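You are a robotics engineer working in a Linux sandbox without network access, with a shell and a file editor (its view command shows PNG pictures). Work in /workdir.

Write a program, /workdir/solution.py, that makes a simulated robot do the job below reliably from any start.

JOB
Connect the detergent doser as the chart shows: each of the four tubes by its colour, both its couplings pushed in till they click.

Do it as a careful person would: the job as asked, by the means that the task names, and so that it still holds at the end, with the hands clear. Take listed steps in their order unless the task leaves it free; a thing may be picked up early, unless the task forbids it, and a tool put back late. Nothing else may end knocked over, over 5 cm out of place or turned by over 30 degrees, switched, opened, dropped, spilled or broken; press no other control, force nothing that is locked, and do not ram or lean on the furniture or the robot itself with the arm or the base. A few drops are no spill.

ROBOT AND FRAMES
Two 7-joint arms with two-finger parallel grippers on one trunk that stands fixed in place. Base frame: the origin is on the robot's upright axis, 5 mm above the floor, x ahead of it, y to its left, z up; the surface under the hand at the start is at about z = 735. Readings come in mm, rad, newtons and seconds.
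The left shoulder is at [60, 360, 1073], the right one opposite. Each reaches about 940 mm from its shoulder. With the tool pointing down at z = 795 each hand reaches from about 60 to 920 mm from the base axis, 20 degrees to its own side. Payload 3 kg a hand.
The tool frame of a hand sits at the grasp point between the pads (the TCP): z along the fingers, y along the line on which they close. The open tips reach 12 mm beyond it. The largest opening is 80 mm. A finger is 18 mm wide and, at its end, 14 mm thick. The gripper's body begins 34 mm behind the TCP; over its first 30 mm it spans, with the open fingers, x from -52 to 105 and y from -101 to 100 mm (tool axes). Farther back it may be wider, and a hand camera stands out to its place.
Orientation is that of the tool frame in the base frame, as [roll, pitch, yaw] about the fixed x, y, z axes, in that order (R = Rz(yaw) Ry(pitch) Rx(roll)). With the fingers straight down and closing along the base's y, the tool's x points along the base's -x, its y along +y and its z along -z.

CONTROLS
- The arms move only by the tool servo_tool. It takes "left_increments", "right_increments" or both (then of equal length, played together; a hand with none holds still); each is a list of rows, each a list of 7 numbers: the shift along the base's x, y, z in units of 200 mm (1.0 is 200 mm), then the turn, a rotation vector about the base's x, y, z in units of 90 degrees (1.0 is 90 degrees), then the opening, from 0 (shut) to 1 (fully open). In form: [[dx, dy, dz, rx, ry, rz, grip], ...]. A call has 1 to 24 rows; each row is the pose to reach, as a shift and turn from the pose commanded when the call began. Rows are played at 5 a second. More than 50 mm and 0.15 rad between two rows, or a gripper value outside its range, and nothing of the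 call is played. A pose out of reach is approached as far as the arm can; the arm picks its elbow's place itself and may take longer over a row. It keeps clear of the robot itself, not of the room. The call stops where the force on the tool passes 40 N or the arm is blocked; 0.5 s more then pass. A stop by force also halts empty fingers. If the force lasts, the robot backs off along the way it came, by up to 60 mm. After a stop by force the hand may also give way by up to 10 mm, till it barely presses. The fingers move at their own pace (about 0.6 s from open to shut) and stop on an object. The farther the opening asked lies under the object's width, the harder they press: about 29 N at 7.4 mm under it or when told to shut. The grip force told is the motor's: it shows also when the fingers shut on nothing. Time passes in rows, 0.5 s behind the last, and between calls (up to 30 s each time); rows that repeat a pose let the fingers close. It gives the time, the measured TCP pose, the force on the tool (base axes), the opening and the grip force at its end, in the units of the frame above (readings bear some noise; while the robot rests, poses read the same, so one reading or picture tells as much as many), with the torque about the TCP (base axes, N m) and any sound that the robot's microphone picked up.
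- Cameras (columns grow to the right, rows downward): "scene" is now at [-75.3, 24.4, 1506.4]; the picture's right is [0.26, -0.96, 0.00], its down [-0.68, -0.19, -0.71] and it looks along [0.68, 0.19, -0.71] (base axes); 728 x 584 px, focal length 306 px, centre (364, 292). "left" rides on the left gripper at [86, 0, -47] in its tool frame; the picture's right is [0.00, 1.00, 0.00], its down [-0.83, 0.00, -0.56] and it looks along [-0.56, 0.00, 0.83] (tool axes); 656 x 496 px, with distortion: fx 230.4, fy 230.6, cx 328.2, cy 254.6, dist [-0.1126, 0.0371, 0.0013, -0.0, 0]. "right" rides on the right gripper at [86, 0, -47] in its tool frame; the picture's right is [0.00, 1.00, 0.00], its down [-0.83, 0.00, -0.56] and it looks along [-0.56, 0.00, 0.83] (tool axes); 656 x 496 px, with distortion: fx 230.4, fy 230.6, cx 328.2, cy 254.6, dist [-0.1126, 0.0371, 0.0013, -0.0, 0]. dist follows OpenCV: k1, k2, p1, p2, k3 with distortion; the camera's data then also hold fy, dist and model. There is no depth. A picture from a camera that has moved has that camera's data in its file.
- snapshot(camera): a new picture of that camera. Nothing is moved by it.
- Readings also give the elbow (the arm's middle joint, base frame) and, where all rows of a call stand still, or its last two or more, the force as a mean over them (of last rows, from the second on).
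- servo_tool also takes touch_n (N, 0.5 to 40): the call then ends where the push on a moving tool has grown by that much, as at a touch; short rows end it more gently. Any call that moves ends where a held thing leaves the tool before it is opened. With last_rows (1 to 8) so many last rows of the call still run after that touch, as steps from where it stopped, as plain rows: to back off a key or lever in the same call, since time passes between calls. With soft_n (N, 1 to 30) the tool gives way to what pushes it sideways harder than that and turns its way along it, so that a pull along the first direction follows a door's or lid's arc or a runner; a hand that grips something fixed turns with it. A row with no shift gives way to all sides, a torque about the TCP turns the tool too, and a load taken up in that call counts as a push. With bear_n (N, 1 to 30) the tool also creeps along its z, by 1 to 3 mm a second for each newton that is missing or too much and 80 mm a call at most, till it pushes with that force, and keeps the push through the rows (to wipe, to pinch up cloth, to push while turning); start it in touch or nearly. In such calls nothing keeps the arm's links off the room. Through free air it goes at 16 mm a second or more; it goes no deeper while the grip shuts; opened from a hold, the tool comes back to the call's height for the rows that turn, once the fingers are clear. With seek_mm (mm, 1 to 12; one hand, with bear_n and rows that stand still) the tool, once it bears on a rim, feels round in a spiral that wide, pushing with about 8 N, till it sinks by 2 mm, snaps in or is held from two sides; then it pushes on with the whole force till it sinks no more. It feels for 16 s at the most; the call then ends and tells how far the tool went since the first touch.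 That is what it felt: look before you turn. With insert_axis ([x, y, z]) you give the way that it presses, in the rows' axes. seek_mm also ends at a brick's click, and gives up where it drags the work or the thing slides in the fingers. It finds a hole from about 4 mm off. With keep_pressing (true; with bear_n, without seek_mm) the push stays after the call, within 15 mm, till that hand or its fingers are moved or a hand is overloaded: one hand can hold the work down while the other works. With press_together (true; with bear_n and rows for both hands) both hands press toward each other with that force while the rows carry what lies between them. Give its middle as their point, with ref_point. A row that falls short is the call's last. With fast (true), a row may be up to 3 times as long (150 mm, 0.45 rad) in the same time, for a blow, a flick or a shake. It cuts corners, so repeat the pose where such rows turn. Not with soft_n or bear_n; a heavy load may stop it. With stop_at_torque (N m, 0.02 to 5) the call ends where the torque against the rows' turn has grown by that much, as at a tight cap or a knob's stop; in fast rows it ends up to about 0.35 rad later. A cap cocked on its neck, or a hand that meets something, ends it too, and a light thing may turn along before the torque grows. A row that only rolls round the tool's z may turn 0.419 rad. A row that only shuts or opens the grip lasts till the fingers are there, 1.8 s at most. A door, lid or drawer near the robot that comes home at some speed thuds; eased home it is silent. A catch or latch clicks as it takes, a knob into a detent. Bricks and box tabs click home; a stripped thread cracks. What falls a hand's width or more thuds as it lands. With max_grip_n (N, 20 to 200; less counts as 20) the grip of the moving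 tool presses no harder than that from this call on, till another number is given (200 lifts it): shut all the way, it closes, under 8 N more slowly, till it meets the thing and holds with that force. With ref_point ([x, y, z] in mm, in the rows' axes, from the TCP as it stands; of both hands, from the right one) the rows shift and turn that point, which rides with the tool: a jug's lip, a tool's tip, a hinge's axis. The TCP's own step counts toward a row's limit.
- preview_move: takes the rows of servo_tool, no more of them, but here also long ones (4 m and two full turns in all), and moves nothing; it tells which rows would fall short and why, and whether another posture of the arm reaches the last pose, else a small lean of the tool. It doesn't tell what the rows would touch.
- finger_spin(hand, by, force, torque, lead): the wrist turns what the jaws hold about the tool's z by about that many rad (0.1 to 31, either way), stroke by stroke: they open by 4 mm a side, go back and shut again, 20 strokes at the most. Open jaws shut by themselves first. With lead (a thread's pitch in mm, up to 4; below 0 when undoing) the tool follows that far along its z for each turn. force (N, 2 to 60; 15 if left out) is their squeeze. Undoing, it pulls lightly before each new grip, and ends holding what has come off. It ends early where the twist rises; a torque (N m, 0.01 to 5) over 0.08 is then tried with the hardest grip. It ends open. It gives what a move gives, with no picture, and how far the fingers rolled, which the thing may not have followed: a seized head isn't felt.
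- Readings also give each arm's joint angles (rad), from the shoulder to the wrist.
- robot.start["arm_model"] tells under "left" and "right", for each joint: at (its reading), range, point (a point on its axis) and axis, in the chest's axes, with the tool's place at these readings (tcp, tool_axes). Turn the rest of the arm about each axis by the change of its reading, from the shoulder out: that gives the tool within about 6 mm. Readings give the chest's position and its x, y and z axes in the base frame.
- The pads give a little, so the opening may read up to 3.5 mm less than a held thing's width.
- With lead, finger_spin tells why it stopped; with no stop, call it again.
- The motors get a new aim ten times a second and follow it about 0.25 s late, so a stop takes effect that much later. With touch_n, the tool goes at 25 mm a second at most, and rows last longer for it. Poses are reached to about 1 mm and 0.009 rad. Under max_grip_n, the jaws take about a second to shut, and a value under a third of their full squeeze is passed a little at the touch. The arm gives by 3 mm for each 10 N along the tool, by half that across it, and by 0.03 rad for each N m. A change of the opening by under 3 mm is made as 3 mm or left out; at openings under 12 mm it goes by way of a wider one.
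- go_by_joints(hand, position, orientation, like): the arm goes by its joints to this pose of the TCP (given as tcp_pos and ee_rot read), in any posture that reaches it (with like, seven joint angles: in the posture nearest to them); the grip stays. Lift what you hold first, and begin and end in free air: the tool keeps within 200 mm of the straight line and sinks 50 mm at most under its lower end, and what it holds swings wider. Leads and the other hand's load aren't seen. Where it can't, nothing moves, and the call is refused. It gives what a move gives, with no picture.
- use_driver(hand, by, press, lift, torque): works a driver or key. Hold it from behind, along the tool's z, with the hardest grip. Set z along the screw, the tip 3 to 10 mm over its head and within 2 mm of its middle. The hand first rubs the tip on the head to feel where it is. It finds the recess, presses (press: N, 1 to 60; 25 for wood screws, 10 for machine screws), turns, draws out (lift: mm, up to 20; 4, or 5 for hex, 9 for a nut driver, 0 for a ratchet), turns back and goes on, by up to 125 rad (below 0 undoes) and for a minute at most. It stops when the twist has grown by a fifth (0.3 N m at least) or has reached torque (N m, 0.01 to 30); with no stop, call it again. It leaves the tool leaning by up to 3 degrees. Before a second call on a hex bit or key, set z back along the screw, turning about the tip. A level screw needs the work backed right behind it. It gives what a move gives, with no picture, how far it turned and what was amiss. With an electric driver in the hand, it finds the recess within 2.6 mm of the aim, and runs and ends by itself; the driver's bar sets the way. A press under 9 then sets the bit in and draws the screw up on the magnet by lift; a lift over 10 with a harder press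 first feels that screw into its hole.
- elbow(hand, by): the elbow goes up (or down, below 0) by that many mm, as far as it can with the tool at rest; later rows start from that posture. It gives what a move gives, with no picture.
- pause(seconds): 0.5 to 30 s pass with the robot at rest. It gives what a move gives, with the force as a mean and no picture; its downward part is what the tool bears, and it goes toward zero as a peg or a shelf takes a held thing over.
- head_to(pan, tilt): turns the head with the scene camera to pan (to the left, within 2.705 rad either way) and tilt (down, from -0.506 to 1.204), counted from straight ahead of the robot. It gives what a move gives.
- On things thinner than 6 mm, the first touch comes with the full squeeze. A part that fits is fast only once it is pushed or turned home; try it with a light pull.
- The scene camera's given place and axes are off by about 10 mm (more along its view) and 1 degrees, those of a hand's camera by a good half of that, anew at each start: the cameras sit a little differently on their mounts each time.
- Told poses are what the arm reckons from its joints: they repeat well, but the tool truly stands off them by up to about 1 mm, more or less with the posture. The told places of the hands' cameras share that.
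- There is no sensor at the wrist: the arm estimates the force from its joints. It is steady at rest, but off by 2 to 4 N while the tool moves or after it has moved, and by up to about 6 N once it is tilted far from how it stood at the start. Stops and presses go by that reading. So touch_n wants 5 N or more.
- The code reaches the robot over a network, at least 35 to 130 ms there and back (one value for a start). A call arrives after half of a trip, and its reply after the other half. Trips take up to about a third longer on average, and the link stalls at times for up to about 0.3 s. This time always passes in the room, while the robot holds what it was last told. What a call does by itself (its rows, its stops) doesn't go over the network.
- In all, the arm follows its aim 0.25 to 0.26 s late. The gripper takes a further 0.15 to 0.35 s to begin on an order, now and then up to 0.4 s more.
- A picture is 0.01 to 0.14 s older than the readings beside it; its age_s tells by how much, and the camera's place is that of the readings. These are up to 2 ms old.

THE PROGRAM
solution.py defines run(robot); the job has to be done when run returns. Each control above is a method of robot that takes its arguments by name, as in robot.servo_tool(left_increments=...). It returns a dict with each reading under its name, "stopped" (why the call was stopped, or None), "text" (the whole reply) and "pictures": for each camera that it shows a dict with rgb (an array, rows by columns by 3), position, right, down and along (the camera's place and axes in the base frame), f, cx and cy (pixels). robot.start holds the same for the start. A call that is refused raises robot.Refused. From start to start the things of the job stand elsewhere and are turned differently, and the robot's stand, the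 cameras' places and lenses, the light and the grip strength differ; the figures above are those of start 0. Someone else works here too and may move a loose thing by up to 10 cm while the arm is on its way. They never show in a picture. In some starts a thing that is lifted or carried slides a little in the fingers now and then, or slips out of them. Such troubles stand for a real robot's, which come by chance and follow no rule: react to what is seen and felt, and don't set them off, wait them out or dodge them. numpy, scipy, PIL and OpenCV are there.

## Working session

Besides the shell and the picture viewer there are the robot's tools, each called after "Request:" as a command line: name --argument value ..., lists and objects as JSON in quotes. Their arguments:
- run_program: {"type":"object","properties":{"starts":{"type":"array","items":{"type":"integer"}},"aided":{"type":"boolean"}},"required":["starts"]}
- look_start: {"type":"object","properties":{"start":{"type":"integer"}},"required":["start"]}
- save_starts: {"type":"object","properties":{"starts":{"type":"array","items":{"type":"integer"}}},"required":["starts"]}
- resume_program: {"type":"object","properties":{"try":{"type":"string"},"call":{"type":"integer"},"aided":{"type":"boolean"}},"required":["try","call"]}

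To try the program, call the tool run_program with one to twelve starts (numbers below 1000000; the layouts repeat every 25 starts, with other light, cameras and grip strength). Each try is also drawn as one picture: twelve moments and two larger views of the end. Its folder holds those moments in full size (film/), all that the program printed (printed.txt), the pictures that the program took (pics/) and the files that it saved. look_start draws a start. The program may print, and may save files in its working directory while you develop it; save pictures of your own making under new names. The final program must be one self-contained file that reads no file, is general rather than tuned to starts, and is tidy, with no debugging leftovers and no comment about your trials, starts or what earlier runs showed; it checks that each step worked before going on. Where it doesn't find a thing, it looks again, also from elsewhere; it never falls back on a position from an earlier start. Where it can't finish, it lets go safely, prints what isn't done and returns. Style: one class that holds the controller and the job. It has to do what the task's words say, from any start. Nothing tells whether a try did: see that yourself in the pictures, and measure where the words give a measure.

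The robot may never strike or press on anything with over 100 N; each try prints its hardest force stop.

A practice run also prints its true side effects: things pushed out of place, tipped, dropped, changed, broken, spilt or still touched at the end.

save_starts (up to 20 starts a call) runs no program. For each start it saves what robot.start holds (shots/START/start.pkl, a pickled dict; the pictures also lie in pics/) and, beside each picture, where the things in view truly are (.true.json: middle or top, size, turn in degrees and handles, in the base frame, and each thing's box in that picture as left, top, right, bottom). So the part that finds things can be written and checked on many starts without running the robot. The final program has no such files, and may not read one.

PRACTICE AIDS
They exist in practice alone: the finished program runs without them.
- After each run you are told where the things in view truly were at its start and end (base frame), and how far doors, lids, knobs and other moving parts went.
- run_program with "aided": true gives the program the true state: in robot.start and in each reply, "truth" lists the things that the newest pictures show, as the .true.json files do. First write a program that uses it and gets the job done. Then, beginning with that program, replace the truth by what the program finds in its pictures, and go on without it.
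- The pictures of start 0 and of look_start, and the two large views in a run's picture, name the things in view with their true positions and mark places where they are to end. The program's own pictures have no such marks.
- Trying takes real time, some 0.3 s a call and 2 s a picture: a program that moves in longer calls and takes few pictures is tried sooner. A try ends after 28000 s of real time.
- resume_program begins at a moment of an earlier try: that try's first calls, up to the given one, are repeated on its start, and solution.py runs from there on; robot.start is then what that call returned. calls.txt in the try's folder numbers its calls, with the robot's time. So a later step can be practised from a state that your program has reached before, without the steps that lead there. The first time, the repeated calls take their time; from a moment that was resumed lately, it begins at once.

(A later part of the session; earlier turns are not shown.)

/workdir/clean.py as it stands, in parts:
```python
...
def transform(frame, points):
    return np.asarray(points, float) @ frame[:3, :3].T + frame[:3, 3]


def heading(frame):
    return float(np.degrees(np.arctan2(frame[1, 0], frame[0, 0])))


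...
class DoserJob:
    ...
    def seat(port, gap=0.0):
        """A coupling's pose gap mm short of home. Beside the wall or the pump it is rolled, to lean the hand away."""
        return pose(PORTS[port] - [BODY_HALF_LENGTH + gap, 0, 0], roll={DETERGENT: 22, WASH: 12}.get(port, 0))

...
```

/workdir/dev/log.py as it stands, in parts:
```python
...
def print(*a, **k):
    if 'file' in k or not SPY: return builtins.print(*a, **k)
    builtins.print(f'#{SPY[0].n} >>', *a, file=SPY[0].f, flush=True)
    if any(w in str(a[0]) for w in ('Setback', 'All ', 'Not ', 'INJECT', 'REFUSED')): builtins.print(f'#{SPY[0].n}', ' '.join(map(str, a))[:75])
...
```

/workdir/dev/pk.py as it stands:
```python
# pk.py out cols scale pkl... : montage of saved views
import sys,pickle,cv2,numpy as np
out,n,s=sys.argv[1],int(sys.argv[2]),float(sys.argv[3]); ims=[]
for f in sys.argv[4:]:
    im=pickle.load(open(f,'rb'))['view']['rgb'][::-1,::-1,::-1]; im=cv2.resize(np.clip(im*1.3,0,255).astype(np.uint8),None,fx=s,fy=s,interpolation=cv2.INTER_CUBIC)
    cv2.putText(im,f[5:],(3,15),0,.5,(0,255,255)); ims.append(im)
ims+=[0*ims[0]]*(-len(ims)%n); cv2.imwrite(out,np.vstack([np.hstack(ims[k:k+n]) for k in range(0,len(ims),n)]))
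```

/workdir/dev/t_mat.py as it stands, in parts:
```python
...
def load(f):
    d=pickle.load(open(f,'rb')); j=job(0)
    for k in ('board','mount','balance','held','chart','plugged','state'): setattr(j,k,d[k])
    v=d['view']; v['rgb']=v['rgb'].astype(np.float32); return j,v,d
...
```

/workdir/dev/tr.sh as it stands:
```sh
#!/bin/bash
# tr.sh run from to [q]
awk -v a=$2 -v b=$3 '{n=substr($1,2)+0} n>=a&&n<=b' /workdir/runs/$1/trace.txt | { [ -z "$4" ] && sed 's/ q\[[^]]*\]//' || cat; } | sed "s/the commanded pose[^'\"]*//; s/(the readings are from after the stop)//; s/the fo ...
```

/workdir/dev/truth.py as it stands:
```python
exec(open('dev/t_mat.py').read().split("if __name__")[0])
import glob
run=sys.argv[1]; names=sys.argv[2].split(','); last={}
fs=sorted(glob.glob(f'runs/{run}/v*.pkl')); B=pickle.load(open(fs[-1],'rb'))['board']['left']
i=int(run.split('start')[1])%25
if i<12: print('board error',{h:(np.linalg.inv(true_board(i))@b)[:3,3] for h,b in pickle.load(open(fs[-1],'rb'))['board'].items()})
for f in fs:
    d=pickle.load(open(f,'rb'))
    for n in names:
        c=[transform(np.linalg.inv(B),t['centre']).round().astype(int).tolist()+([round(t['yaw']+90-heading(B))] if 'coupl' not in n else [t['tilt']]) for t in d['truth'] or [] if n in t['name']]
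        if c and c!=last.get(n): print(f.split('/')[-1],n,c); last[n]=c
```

```bash
cd /workdir; dev/tr.sh 011_start56 154 232 | cut -c1-170
```

```text
#154 snap left bring
#155 t299.0 servo l p[-69.2 165.3 62.5] F[-2.3 1.5 -1.8] gap 15.3/37.0 {'touch_n': 15} 
#156 t300.7 servo l p[-46.5 165.1 52.8] F[-2.2 1.6 -1.3] gap 15.3/36.9 {'touch_n': 15} 
#157 snap left bring
#157 >> back face 1.5 1.5
#158 t303.2 servo l p[-28.3 165.1 52. ] F[-5. 2.4 -2.8] gap 15.3/36.9 {'touch_n': 14} 
#158 >> INJECT half
#159 t303.9 servo l p[-28.4 165. 51.9] F[-1.5 2.2 -2.5] gap 15.3/37.2 
#160 t305.3 servo l p[-28.4 165. 51.9] F[-1.2 2.1 -2.5] gap 26.5/0.1 
#161 t306.9 servo l p[-31.5 165.7 79.3] F[ 0.5 1.6 -4.6] gap 26.5/0.2 {'touch_n': 15} 
#162 t308.7 servo l p[-75.3 165.5 115.1] F[ 0.4 2.3 -3. ] gap 26.5/0.0 
#162 >> Setback: SOFTENER did not click
#163 t310.7 go_by l p[-83.8 128.4 168. ] F[-0.5 1. -4.3] gap 26.5/0.0 dq 0.03
#164 t312.5 go_by l p[-115.4 165.7 217. ] F[ 0.2 1.6 -2. ] gap 26.5/0.0 dq 0.06
#165 t314.6 go_by l p[-95.3 164.8 200.7] F[ 0.2 1.7 -1.4] gap 26.5/0.0 dq 0.01
#166 snap left survey
#167 t316.5 go_by l p[-115.7 165.7 217.5] F[-0.4 1.5 -1.8] gap 26.5/0.0 dq 0.04
#168 t318.1 go_by l p[-67.5 160. 177.5] F[-2.2 2.2 -1.4] gap 26.5/0.1 dq 0.10
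#169 t319.8 go_by l p[-75. 164.9 115.5] F[-2.1 2.4 -3.5] gap 26.5/0.0 dq 0.03
#170 t322.7 servo l p[-26.5 164.6 80.1] F[-2. 2.2 -2.6] gap 30.3/0.1 {'touch_n': 15} 
#171 t324.4 servo l p[-26.4 165.4 50.1] F[-0.7 0.3 -0.2] gap 30.3/0.0 {'touch_n': 9} 
#172 t326.0 servo l p[-26.5 165.4 50.2] F[-1. 0.2 -0.3] gap 15.0/37.2 
#173 t327.7 servo l p[-23.8 165.1 50.9] F[-22.8 1. 3.7] gap 15.0/36.9 
#174 t328.7 servo l p[-23.7 165. 50.9] F[-25.6 1. 4.1] gap 15.0/36.8 
#175 t329.6 servo l p[-23.3 164.9 50.9] F[-27.9 1.2 3.7] gap 15.0/37.2 
#176 t330.8 servo l p[-23. 165. 49.7] F[-26.8 -0.5 4.4] gap 15.0/36.9 
#177 t332.3 servo l p[-21.8 164.7 52.1] F[-28.9 -0.6 -3.5] gap 15.0/37.1 
#178 t334.2 servo l p[-23. 164.9 48.7] F[-25. -0.4 4.8] gap 14.6/36.9 
#179 t336.2 servo l p[-21.1 164.8 53. ] F[-27.8 4.7 -5. ] gap 14.6/37.3 
#180 t338.5 servo l p[-23.1 165. 47.1] F[-24.2 2.6 6.7] gap 15.0/36.8 
#181 t340.9 servo l p[-20.5 164.9 54. ] F[-25.3 -0.3 -7.1] gap 15.0/37.3 
#182 t342.4 servo l p[-20.8 165. 50.9] F[-26.9 1.3 5.4] gap 14.6/37.1 
#183 t343.4 servo l p[-20.7 165. 50.9] F[-29.9 1.4 5.9] gap 14.6/36.7 
#184 t344.1 servo l p[-20.7 165. 51. ] F[-0.3 2.5 -0.9] gap 14.6/36.9 
#184 >> SOFTENER left (32, 0, 0, 11.0, 30) [ 0.7 -0. 0.7]
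#185 t345.6 servo l p[-20.7 165. 51. ] F[-0.4 2.4 -1.5] gap 25.8/0.0 
#186 t347.3 servo l p[-23.9 165.2 78.8] F[-0.8 2.2 -2.9] gap 25.8/0.2 {'touch_n': 15} 
#187 t349.2 servo l p[-75.4 164.5 114.9] F[-2.2 1.6 -2. ] gap 25.8/0.1 
#187 >> Setback: SOFTENER did not click
#188 t351.0 go_by l p[-65.5 162.6 180.1] F[-0.5 4. -3.8] gap 25.8/0.0 dq 0.04
#189 t352.5 go_by l p[-115.6 164.6 217.3] F[-0.5 2. -4.1] gap 25.8/0.1 dq 0.07
#190 t354.3 go_by l p[-94.5 165. 199.5] F[ 0.4 -0.3 -3.7] gap 25.8/0.0 dq 0.08
#191 snap left survey
#192 t355.9 go_by l p[-148.8 34.2 284.3] F[ 0.5 2.3 -3.2] gap 25.8/0.0 dq 0.01
#193 t358.0 go_by l p[-72.9 16.8 199.2] F[-1.3 0.5 -2.8] gap 25.8/0.0 dq 0.04
#194 t360.1 go_by l p[-74.9 165.2 114.7] F[-0.2 2.1 -1.2] gap 25.8/0.0 dq 0.03
#195 t363.0 servo l p[-26.7 165.2 80.1] F[-1.5 1.3 -1.3] gap 29.6/0.0 {'touch_n': 15} 
#196 t364.7 servo l p[-26.2 165.1 50.3] F[-0.7 0.7 -1.2] gap 29.6/0.1 {'touch_n': 9} 
#197 t366.1 servo l p[-26.3 165.2 50.3] F[-0.9 0.9 -1.4] gap 15.0/36.9 
#198 t367.8 servo l p[-25.2 165. 50.7] F[-25.8 -0.2 3.3] gap 15.0/37.1 
#199 t368.8 servo l p[-25. 164.9 50.7] F[-28.6 -0.1 3.6] gap 15.0/36.9 
#200 t369.7 servo l p[-25. 164.9 50.7] F[-28.3 0.1 3.7] gap 15.0/37.4 
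#201 t370.9 servo l p[-25.2 164.9 49.4] F[-25.1 -0.3 1.6] gap 15.0/37.2 
#202 t372.4 servo l p[-22.2 164.8 52.6] F[-21.6 -0.3 0.4] gap 15.0/37.1 
#203 t374.4 servo l p[-22.7 165.1 51.4] F[-23.5 1.3 12.1] gap 15.0/37.2 
#204 t376.3 servo l p[-20.2 164.9 54.1] F[-27.7 4.9 -4.9] gap 15.0/37.0 
#205 t378.6 servo l p[-20.7 165. 51.9] F[-19.9 2.1 15.9] gap 15.0/36.9 
#206 t381.0 servo l p[-16. 164.6 59.6] F[-20.8 5.6 0.7] gap 15.0/36.8 
#207 t382.5 servo l p[-16.5 164.5 54.4] F[-28. 2.5 6.3] gap 15.0/36.8 
#208 t383.6 servo l p[-16.5 164.6 54.4] F[-28.9 2.4 8.8] gap 15.0/37.2 
#209 t384.3 servo l p[-16.5 164.6 54.3] F[-3.2 2.8 -3.4] gap 15.0/37.3 
#209 >> SOFTENER left (32, 0, 0, 12.5, 30) [ 5.2 -0.4 4.1]
#210 t385.9 servo l p[-16.5 164.7 54.3] F[-1.5 2.8 -3.3] gap 25.8/0.0 
#211 t387.5 servo l p[-19.6 164.4 82.9] F[-0.3 4.6 -3.7] gap 25.8/0.1 {'touch_n': 15} 
#212 t389.5 servo l p[-75.2 164.5 114.8] F[-1.1 4.2 -4.2] gap 25.8/0.0 
#212 >> Setback: SOFTENER did not click
#213 t391.3 go_by l p[-66.4 165.6 179.2] F[-2.3 2.7 -3.9] gap 25.8/0.0 dq 0.03
#214 t392.9 go_by l p[-115.7 164.5 217.5] F[-0.8 0.2 -2.1] gap 25.8/0.0 dq 0.03
#215 t394.9 go_by l p[-95.4 164.8 200.2] F[-0. -0.9 -2.6] gap 25.8/0.1 dq 0.09
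#216 snap left survey
#217 t396.5 go_by l p[-149.3 33.5 284.5] F[ 1.6 3. -2.9] gap 25.8/0.1 dq 0.01
#218 t398.6 go_by l p[-78.2 17.8 191.5] F[-0.7 1.5 -0.1] gap 25.8/0.2 dq 0.05
#219 t400.6 go_by l p[-75. 165.1 114.7] F[-0.4 1.3 -3.4] gap 25.8/0.0 dq 0.02
#220 t403.6 servo l p[-27. 165. 80.2] F[-3.1 0.3 -2.8] gap 29.9/0.1 {'touch_n': 15} 
#221 t405.3 servo l p[-26.9 164.5 50.2] F[-0.9 0.9 -1.6] gap 29.9/0.0 {'touch_n': 9} 
#222 t406.9 servo l p[-26.9 164.4 50.3] F[-0.8 0.3 -1.4] gap 15.0/36.8 
#223 t408.6 servo l p[-23. 164.7 50.2] F[-19.7 0.2 0.5] gap 15.0/37.3 {'heard': 'snap'}
#224 t409.3 servo l p[-23. 164.8 50.2] F[-1.9 1.2 -1.4] gap 15.0/36.9 
#224 >> SOFTENER left snap (22, 0, 0, 4.5, 20) [-1.6 -0.3 -0.2]
#225 t410.7 servo l p[-23. 164.8 50.2] F[-1. 2.2 -1.4] gap 26.2/0.0 
#226 t412.4 servo l p[-25.7 164.5 78.4] F[-1. 2.9 -4.6] gap 26.2/0.1 {'touch_n': 15} 
#227 t414.3 servo l p[-75.1 165.3 115.1] F[-0.2 1.2 -4.1] gap 26.2/0.0 
#228 t416.6 go_by l p[-52.9 -13.7 142.6] F[-1.6 1.3 -2.4] gap 26.2/0.1 dq 0.04
#229 t418.5 go_by l p[-95.1 -20.1 199.6] F[ 2.4 2.2 -0.6] gap 26.2/0.1 dq 0.01
#230 snap left survey
#230 >> blue [-185. -53. 8.] -96 [(0.95, 'left', 0)]
#231 t421.7 go_by l p[-170.6 -34.1 206.7] F[ 0.8 0.1 -1.9] gap 26.2/0.0 dq 0.05
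#232 t423.2 go_by l p[-192.8 -56.3 122.5] F[ 0.4 -0.1 -0.6] gap 26.2/0.1 dq 0.06
```

```bash
cd /workdir && grep -B3 -A1 "passed its limit" runs/011_start51/trace.txt | sed 's/ q\[[^]]*\]//' | cut -c1-170; echo; dev/tr.sh 011_start51 116 125 | cut -c1-170; echo; dev/tr.sh 011_start54 284 296 | cut -c1-170; python3 dev/truth.py 011_start54 inlet | tail -3; python3 dev/truth.py 011_start56 softener | tail; grep ">>" runs/011_start57/trace.txt | head -16
```

```text
#374 t698.9 go_by l p[ -71.5 -176.8   95.1] F[-1.6 -0.2  1.3] gap 26.1/0.0   dq 0.02
#375 snap left confirm
#376 t702.0 servo l p[ -68.7 -177.1   45.7] F[-0.1 -1.2  0.5] gap 29.9/0.0 {'touch_n': 15} 
#377 t704.0 servo l p[ -68.6 -177.2   16.4] F[ 1.3 -1.1 -0.2] gap 29.9/0.1 {'touch_n': 9} {'stopped': 'stopped in row 6 (left hand): the force on the tool passed its limi
#378 t705.6 servo l p[ -68.6 -177.1   16.4] F[ 1.3 -1.2 -0.1] gap 15.4/37.9  {'stops so far': '1, the hardest at 40 N'}

#116 t208.8 go_by r p[-306.8 -578.7 302.9] F[-0.8 0.1 -0.2] gap 26.1/0.0 dq 0.02
#117 t211.0 go_by r p[-380. -651.9 370.8] F[-0.8 -0.2 -0.2] gap 26.1/0.0 dq 0.01
#118 t212.8 go_by l p[-209.4 96.2 386.9] F[-1.5 -0. 0.8] gap 26.1/0.0 dq 0.01
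#119 t214.6 go_by l p[-94.9 -19.7 200. ] F[-0.9 1.7 2.2] gap 26.1/0.0 dq 0.00
#120 snap left survey
#120 >> pink [ -64. -195. 8.] -91 []
#121 t216.9 go_by l p[ -65.5 -192.7 100.6] F[-0.4 -0. 0.5] gap 26.1/0.0 dq 0.01
#122 t218.4 servo l p[ -65.5 -192.4 100.9] F[-0.3 -0.1 0.3] gap 0.0/27.8 
#123 t222.7 servo l p[ -40.7 -191.9 15.5] F[-0.4 0.4 1.2] gap 0.0/28.1 {'touch_n': 10} 
#124 t224.2 servo l p[ -54.1 -190.5 16.2] F[-0. -3.4 0.9] gap 0.0/28.0 {'touch_n': 15} { in row 3 (left): changed by as much as was asked; 's line, as far along as the to
#124 >> Setback: stopped in row 3 (left): changed by as much as was asked; 's line, as far along as the tool got
#125 t225.8 servo l p[ -53.5 -189.3 15.8] F[-0.4 -3.5 0.4] gap 26.1/0.1 

#284 t566.4 servo l p[-102.4 -205.4 63.7] F[-1.6 -0. 0.3] gap 15.2/38.3 {'touch_n': 15} 
#285 t570.7 servo l p[ -18.9 -193.1 49.4] F[-0.6 0.1 0.4] gap 15.2/38.0 {'touch_n': 15} 
#286 snap left bring
#286 >> back face 0.0 0.25
#286 >> INJECT miss [ 0. -3.3 1.2]
#287 t573.6 servo l p[ -4.4 -197.1 49.8] F[-2.7 0.4 0.8] gap 15.2/38.1 {'touch_n': 14} { in row 9 (left): changed by as much as was asked; 's line, as far along as the to
#288 t574.5 servo l p[ -7.6 -197.1 49.9] F[-0.8 0.2 0.3] gap 15.2/38.1 {'touch_n': 15} 
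#289 t579.4 servo l p[ 3.4 -194.5 50.4] F[-2.5 0.1 0.6] gap 15.2/37.9 {'bear_n': 12, 'seek_mm': 6} { in row 2 (left): it sank and bears again, or is held from two sides; 
#289 >> seek 3.0225394168182333 -1.2411950200796724 3.3868681441763524 stopped in row 2 (left): it sank and bears again, or is held from two sides; 
#290 t581.1 servo l p[ 7.3 -194.3 50.9] F[-15.9 2.6 3.2] gap 15.2/38.1 {'heard': 'snap'}
#291 t581.9 servo l p[ 7.3 -194.3 50.9] F[-2.7 -0.5 0.3] gap 15.2/37.7 
#291 >> WASH left snap (22, 0, 0, 4.5, 16) [ 0.5 -0.1 0.3]
#292 t583.5 servo l p[ 7.3 -194.3 50.9] F[-2.4 -0.3 -0.1] gap 26.2/0.0 
#293 t585.3 servo l p[ 3.6 -193.9 78.9] F[-0.6 -1.8 -1.1] gap 26.2/0.0 {'touch_n': 15} 
#294 t587.8 servo l p[ -75. -193.6 114.8] F[-1.2 0.5 -1.1] gap 26.2/0.0 
#295 t589.5 go_by l p[-115.2 -207.2 217.3] F[-1.2 -0.4 -1.3] gap 26.2/0.1 dq 0.01
#296 t591.3 go_by l p[ -94.6 -219.8 199.9] F[-1.1 -0.1 -1.2] gap 26.2/0.1 dq 0.01
board error {'left': array([-0.5, -0.3,  8.4]), 'right': array([ 0.8, -1.3,  7.8])}
v003_right_calibrate.pkl inlet [[55, -220, 39, 0]]
v204_left_survey.pkl inlet [[56, -220, 39, 0]]
board error {'left': array([ 0.8,  0.6, -3.5]), 'right': array([ 1. ,  1. , -4.6])}
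v003_right_calibrate.pkl softener [[43, 165, 70, 0]]
v134_left_survey.pkl softener [[44, 165, 70, 0]]
v191_left_survey.pkl softener [[45, 165, 70, 0]]
v252_left_survey.pkl softener [[46, 165, 70, 0]]
#38 >> blue [-158.  222.    8.] 90 [(0.72, 'left', 0)]
#47 >>   INJECT drop at [-38.8 265.1  41.5] 0
#50 >> Setback: the coupling slipped out of the fingers
#74 >> blue [-37. 282.   8.] 29 [(0.53, 'left', -16)]
#83 >>    back face 0.5 None
#83 >> Setback: the blue coupling sits askew in the fingers
#91 >> blue [-106.  254.    8.] 5 [(0.74, 'left', 0)]
#99 >>    back face 13.5 -0.5
#99 >> Setback: the blue coupling sits askew in the fingers
#107 >> blue [-100.  247.    8.] -1 [(0.76, 'left', 0)]
#115 >>    back face 11.75 0.5
#118 >> DETERGENT left snap (22, 0, 0, 4.5, 15) [-0.2  0.1  0. ]
#125 >> orange [-110. -251.    8.] -90 [(1.0, 'right', 0)]
#142 >> pink [ -63. -191.    8.] -90 []
#148 >> pink [ -92. -187.    8.] -106 [(1.0, 'left', 0)]
#161 >>    back face 0.0 0.0
```

```bash
cd /workdir && cat > /tmp/x.py <<'E'
exec(open('dev/t_mat.py').read().split("if __name__")[0])
import glob
for run,port,ns in (('56',1,(157,166,191,216,230)),('50',2,None),('55',3,None),('57',3,None)):
  last=None
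  for f in sorted(glob.glob(f'runs/011_start{run}/v*.pkl')):
    j,v,d=load(f); W=np.linalg.inv(j.board['left']@j.seat(port))
    for t in d['truth']:
        e=transform(W,t['centre'])-[6.5,0,0]
        if 'coupling' in t['name'] and np.linalg.norm(e)<30 and (last is None or np.abs(e-last).max()>.3): print(f[9:30],e,t['tilt'],round(t['yaw']+90-heading(j.board['left']))); last=e
print(t)
E
python3 /tmp/x.py; grep -h -A14 "did not click" runs/011_start5[057]/trace.txt | grep -v "go_by\|touch_n" | sed 's/ q\[[^]]*\]//' | cut -c1-120; python3 dev/pk.py pics/a.png 3 0.8 runs/011_start56/v166* runs/011_start56/v191* runs/011_start56/v216* $(ls runs/011_start51/v28* runs/011_start51/v29* runs/011_start51/v30* | grep confirm) runs/011_start57/v083*
```

```text
start56/v157_left_bri [-27.2   0.2   0.5] 90 0
start56/v166_left_sur [-9.2 -1.2 -5.5] 107 3
start56/v191_left_sur [-6.2 -1.6 -4.5] 102 6
start56/v216_left_sur [-1.  -0.3 -1.5] 92 0
start56/v230_left_sur [ 3.1  0.2 -0.5] 92 0
start50/v167_left_bri [-25.2   0.2  -0.7] 90 -16
start50/v175_left_sur [-9.1 -0.2 -0.7] 91 -29
start50/v188_left_sur [ 1.   1.  -0.7] 91 -23
start55/v232_left_bri [-24.7   0.3   0.7] 90 -26
start55/v239_left_sur [-6.8 -1.6 -1.3] 93 88
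start55/v254_left_sur [ 1.4 -0.4 -0.3] 90 47
start57/v324_left_bri [-24.6   0.3   0.9] 90 37
start57/v331_left_sur [-8.5 -0.5 -0.1] 90 35
start57/v344_left_sur [ 0.7 -0.2 -0.1] 90 94
{'name': 'doser work board', 'centre': [691.0, 194.0, 766.0], 'size': [680.0, 540.0, 59.0], 'yaw': -80.0, 'tilt': 0, 'foot_top_z': [736.0, 795.0]}
#172 >> Setback: PUMP 1 IN did not click
#175 snap left survey
#179 t330.6 servo l p[-23.   67.2  49.7] F[0.3 1.1 1.6] gap 15.3/34.2  
#180 t332.3 servo l p[-18.1  67.3  50.1] F[-15.8   0.5   4.4] gap 15.3/34.0  
#181 t333.4 servo l p[-15.8  67.2  50.1] F[-16.6   0.1   6.3] gap 15.3/34.1  
#182 t334.6 servo l p[-13.6  67.6  50.2] F[-14.5   0.2   7. ] gap 15.3/33.9  {'heard': 'snap'}
#183 t335.3 servo l p[-13.6  67.6  50.2] F[-0.1 -0.6  1.9] gap 15.3/34.1  
#183 >> PUMP 1 IN left snap (28, 0, 0, 9.5, 16) [4.9 0.6 0.5]
#184 t336.9 servo l p[-13.6  67.6  50.2] F[ 0.2 -0.4  1.9] gap 26.4/0.0  
--
#237 >> Setback: PUMP 1 OUT did not click
#239 snap left survey
#243 t466.7 servo l p[-23.1  27.2  50.3] F[ 1.3 -1.   1. ] gap 15.2/38.4  
#244 t468.4 servo l p[-19.5  26.8  50.4] F[-15.    1.3   3.8] gap 15.2/37.8  
#245 t469.6 servo l p[-18.6  26.8  50.4] F[-19.6   1.4   6.5] gap 15.2/38.0  
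#246 t470.8 servo l p[-18.   26.8  50.4] F[-24.9   2.7   7. ] gap 15.2/38.5  
#247 t472.0 servo l p[-17.9  26.7  49.9] F[-25.1   2.8   9.9] gap 15.2/37.5  
#248 t473.6 servo l p[-13.   26.7  51.7] F[-14.    0.7   1.9] gap 15.2/37.6  {'heard': 'snap'}
#249 t474.3 servo l p[-13.   26.7  51.7] F[ 0.2 -0.4 -0.2] gap 15.2/38.3  
#249 >> PUMP 1 OUT left snap (28, 3, 1, 10.4, 14) [ 5.  -0.4  1.1]
#250 t475.9 servo l p[-13.   26.7  51.7] F[ 0.3 -0.6 -0.6] gap 26.1/0.2  
--
#329 >> Setback: PUMP 1 OUT did not click
#331 snap left survey
#335 t649.7 servo l p[-23.5  27.2  49.8] F[-0.   2.5  0.6] gap 15.1/45.2  
#336 t651.5 servo l p[-19.4  27.   49.8] F[-13.3   1.7   4.2] gap 15.1/45.2  
#337 t652.8 servo l p[-18.7  27.1  49.7] F[-19.1   1.7   5. ] gap 15.1/44.8  
#338 t654.0 servo l p[-14.8  27.1  50.2] F[-17.5   2.1   4.1] gap 15.1/45.4  {'heard': 'snap'}
#339 t654.8 servo l p[-14.8  27.1  50.2] F[-1.5  0.2 -1.2] gap 15.1/45.0  
#339 >> PUMP 1 OUT left snap (28, 0, 0, 9.5, 18) [3.6 0.1 0.4]
#340 t656.4 servo l p[-14.7  27.   50.2] F[-1.   0.3 -1.2] gap 26.1/0.0  
#342 t660.1 servo l p[-75.6  27.3 114.5] F[ 0.6 -0.1 -2.3] gap 26.1/0.1  
```

View /workdir/pics/a.png

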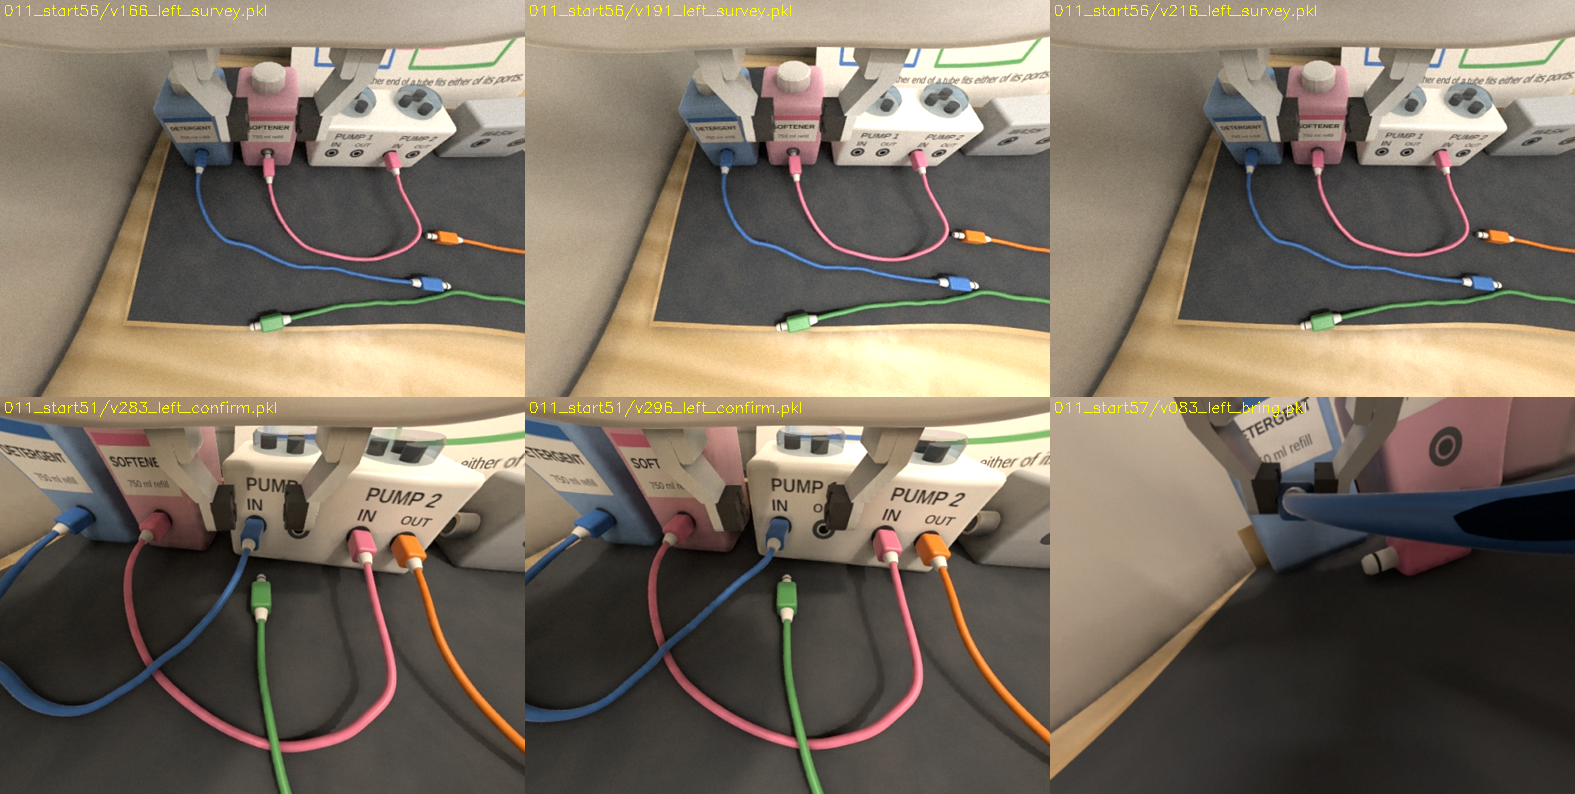

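```bash
cd /workdir && dev/tr.sh 011_start51 279 332 | grep -v go_by | cut -c1-130; dev/tr.sh 011_start51 56 92 | grep -v go_by | cut -c1-130
```

```text
#279 t526.3 servo l p[-74.5 25.5 114.5] F[0.2 0.5 0.6] gap 26.1/0.0 
#281 snap left survey
#281 >> green [-58. 52. 8.] 10 [(1.0, 'left', 0)]
#283 snap left confirm
#284 t534.1 servo l p[-60.3 51.2 47.4] F[ 0.5 -1.4 2.1] gap 29.9/0.0 {'touch_n': 15} 
#285 t535.5 servo l p[-59.3 51. 42.9] F[-0.8 -0.5 6.1] gap 29.9/0.2 {'touch_n': 9} { in row 4 (left): changed by as much as was as
#286 t538.4 servo l p[-91.8 45.6 47.1] F[ 2.5 -0.7 1.8] gap 29.9/0.1 {'touch_n': 15} 
#287 t540.1 servo l p[-91.6 46. 18.6] F[0.7 0. 0.5] gap 29.9/0.0 {'touch_n': 9} 
#288 t542.4 servo l p[-51.9 54. 17.5] F[-3.9 -0.1 -0.3] gap 30.2/0.9 {'touch_n': 9} 
#289 t544.7 servo l p[-52.9 53.6 17.4] F[ 0.3 -2.4 0.5] gap 43.8/0.1 
#289 >> Setback: something lay against the green coupling
#290 t545.9 servo l p[-52.9 53.7 17.4] F[ 0.3 -2.4 0.4] gap 43.8/0.1 
#291 t547.4 servo l p[-56.1 53.3 41.4] F[ 0.1 -1.9 -3.2] gap 44.1/0.1 {'touch_n': 15} 
#292 t549.5 servo l p[-74.5 53.6 111.5] F[-0.3 -0.2 -1.1] gap 44.1/0.1 
#294 snap left survey
#294 >> green [-57. 53. 8.] 8 [(1.0, 'left', 0)]
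#296 snap left confirm
#297 t557.4 servo l p[-61.4 52.1 46.7] F[ 1.2 -2.7 3.4] gap 29.9/0.0 {'touch_n': 15} 
#298 t558.9 servo l p[-61.2 52. 35.5] F[-2.7 -0.2 0.3] gap 30.2/0.6 {'touch_n': 9} { in row 5 (left): changed by as much as was as
#299 t561.6 servo l p[-92.7 47.3 50.5] F[ 2.9 -0.7 0.2] gap 29.9/0.0 {'touch_n': 15} 
#300 t563.4 servo l p[-92.9 47.7 22.9] F[ 2.2 -0.6 1. ] gap 29.9/0.1 {'touch_n': 9} 
#301 t565.6 servo l p[-51.9 54.6 22. ] F[-2.9 -2.1 -1.6] gap 30.2/1.0 {'touch_n': 9} 
#302 t567.0 servo l p[-51.9 53.3 23. ] F[-0.9 -3.1 -0.5] gap 44.1/0.0 
#302 >> Setback: something lay against the green coupling
#303 t568.1 servo l p[-51.9 53.3 23. ] F[-0.8 -3.2 -0.4] gap 44.1/0.1 
#304 t569.8 servo l p[-55.2 53.3 49.6] F[-0.5 -2.8 -5.9] gap 44.1/0.1 {'touch_n': 15} 
#305 t571.8 servo l p[-75.1 53.5 114.9] F[ 2.3 -0. 1.5] gap 44.4/0.0 
#307 snap left survey
#307 >> green [-57. 53. 8.] 8 [(1.0, 'left', 0)]
#309 t578.7 servo l p[-61.1 52.8 101.5] F[ 1.6 -1.2 0.5] gap 0.0/27.3 
#310 t581.8 servo l p[-36.4 52.2 59.5] F[ 0.5 -0.4 1.9] gap 0.0/26.9 {'touch_n': 10} { in row 7 (left): changed by as much as was 
#311 t584.4 servo l p[-61.4 52.5 100.6] F[ 1.7 -0.6 0.2] gap 0.0/26.9 {'touch_n': 15} 
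#313 t587.4 servo l p[-95.6 36.4 100.4] F[ 0.9 0.5 -0.5] gap 0.0/27.2 
#314 t591.5 servo l p[-71. 36.6 30.8] F[-0.7 -1.5 1.3] gap 0.0/27.1 {'touch_n': 10} { in row 10 (left): changed by as much as was 
#315 t595.2 servo l p[-95.4 36.5 100.2] F[ 0.4 0.6 -0.3] gap 0.0/27.6 {'touch_n': 15} 
#317 t597.6 servo l p[-125.6 31.6 100.6] F[ 0.7 -1.3 -0.7] gap 0.0/26.8 
#318 t602.1 servo l p[-100.6 31.9 19.7] F[1.5 0.6 0.6] gap 0.0/26.9 {'touch_n': 10} { in row 10 (left): changed by as much as was 
#319 t606.2 servo l p[-126.4 31.7 99.8] F[ 0.2 -0.8 -1.6] gap 0.0/26.8 {'touch_n': 15} 
#319 >> Setback: the green coupling is out of the fingers' reach
#321 snap left survey
#321 >> green [-57. 55. 8.] 11 [(1.0, 'left', 0)]
#323 snap left confirm
#324 t613.7 servo l p[-59.9 54.4 46.9] F[ 1.1 -0.8 1.8] gap 29.9/0.0 {'touch_n': 15} 
#325 t615.5 servo l p[-60.4 52.9 18.5] F[-1.8 -3.7 4. ] gap 29.9/0.2 {'touch_n': 9} 
#326 t616.2 servo l p[-61.1 53.4 19.5] F[-1.1 -4. 1.4] gap 29.9/0.0 
#327 t617.8 servo l p[-60.6 54.3 18.9] F[-1.7 -2.8 -1. ] gap 15.1/38.1 
#328 snap left bring
#329 t623.4 servo l p[-43.6 26.9 52.6] F[-0.2 -1.4 -0.8] gap 15.1/38.7 {'touch_n': 15} 
#330 snap left bring
#330 >> back face 0.75 0.75
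#331 t625.9 servo l p[-26.6 26.7 52.5] F[-7.4 -0.2 0.8] gap 15.1/37.6 {'touch_n': 14} 
#332 t627.8 servo l p[-17.7 27.1 52.6] F[-13.5 0.3 1.1] gap 15.1/38.2 {'heard': 'snap'}
#56 snap left survey
#56 >> blue [-66. 287. 8.] 34 []
#58 t82.6 servo l p[-103. 283.8 101.9] F[ 0.7 -1.5 -0.3] gap 0.0/30.3 
#59 t86.8 servo l p[-78.3 284.1 32.3] F[ 0.5 -0.1 0.3] gap 0.0/30.2 {'touch_n': 10} { in row 10 (left): changed by as much as was 
#60 t90.4 servo l p[-103.3 283.9 102. ] F[ 1.2 -1.5 -1.2] gap 0.0/29.3 {'touch_n': 15} 
#62 t93.5 servo l p[-144.8 273.3 100.6] F[ 0. 3.1 -1.4] gap 0.0/29.3 
#63 t97.8 servo l p[-120.4 272.9 16. ] F[-2.2 -2. 1.9] gap 0.0/29.9 {'touch_n': 10} 
#64 t104.6 servo l p[-133.8 213.6 101.1] F[-1.3 -0.7 -0.2] gap 0.0/30.0 {'touch_n': 15} 
#67 snap left survey
#67 >> blue [-75. 255. 8.] 34 [(0.98, 'left', 0)]
#70 snap left confirm
#71 t115.8 servo l p[-80. 249.5 46.2] F[ 1.3 -2.1 1.3] gap 29.9/0.1 {'touch_n': 15} 
#72 t117.4 servo l p[-80.1 249.5 32.5] F[ 0.4 -1.4 1.8] gap 29.9/0.1 {'touch_n': 9} { in row 5 (left): changed by as much as was a
#73 t120.0 servo l p[-106.2 232.2 50. ] F[ 1.5 -1. -0.9] gap 29.9/0.0 {'touch_n': 15} 
#74 t121.8 servo l p[-106.4 232.4 23.3] F[ 1.4 -2. 4.4] gap 29.9/0.0 {'touch_n': 9} 
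#75 t124.0 servo l p[-71.4 255.5 21.6] F[ 1.3 -1.2 0.3] gap 29.9/0.1 {'touch_n': 9} 
#76 t125.6 servo l p[-71.2 255.8 21.6] F[ 1.1 -1. 0.2] gap 44.1/0.1 
#76 >> Setback: something lay against the blue coupling
#77 t126.7 servo l p[-71.2 255.8 21.6] F[ 0.9 -1. 0.3] gap 44.1/0.0 
#78 t128.4 servo l p[-74. 255.9 49. ] F[ 1.6 -1.6 -1. ] gap 44.1/0.1 {'touch_n': 15} 
#79 t130.6 servo l p[-75. 220.3 114.2] F[-0.6 -1.9 -0.7] gap 44.1/0.0 
#82 snap left survey
#82 >> blue [-74. 254. 8.] 34 [(0.93, 'left', 0)]
#85 snap left confirm
#86 t141.9 servo l p[-79.7 249.3 46.7] F[ 1.8 -2.1 0.5] gap 29.9/0.1 {'touch_n': 15} 
#87 t143.7 servo l p[-79.7 249.6 16.6] F[ 1.1 -1.3 0. ] gap 29.9/0.0 {'touch_n': 9} 
#88 t145.2 servo l p[-79.7 249.5 16.6] F[ 1. -2. -0.4] gap 15.1/38.1 
#89 snap left bring
#90 t152.6 servo l p[-47. 262. 50.2] F[-1.5 -0.5 -1.5] gap 15.1/38.4 {'touch_n': 15} 
#91 snap left bring
#91 >> back face 0.25 0.25
#92 t155.1 servo l p[-29. 262.6 50. ] F[-5.1 -0.7 -1.3] gap 15.1/38.1 {'touch_n': 14} 
```

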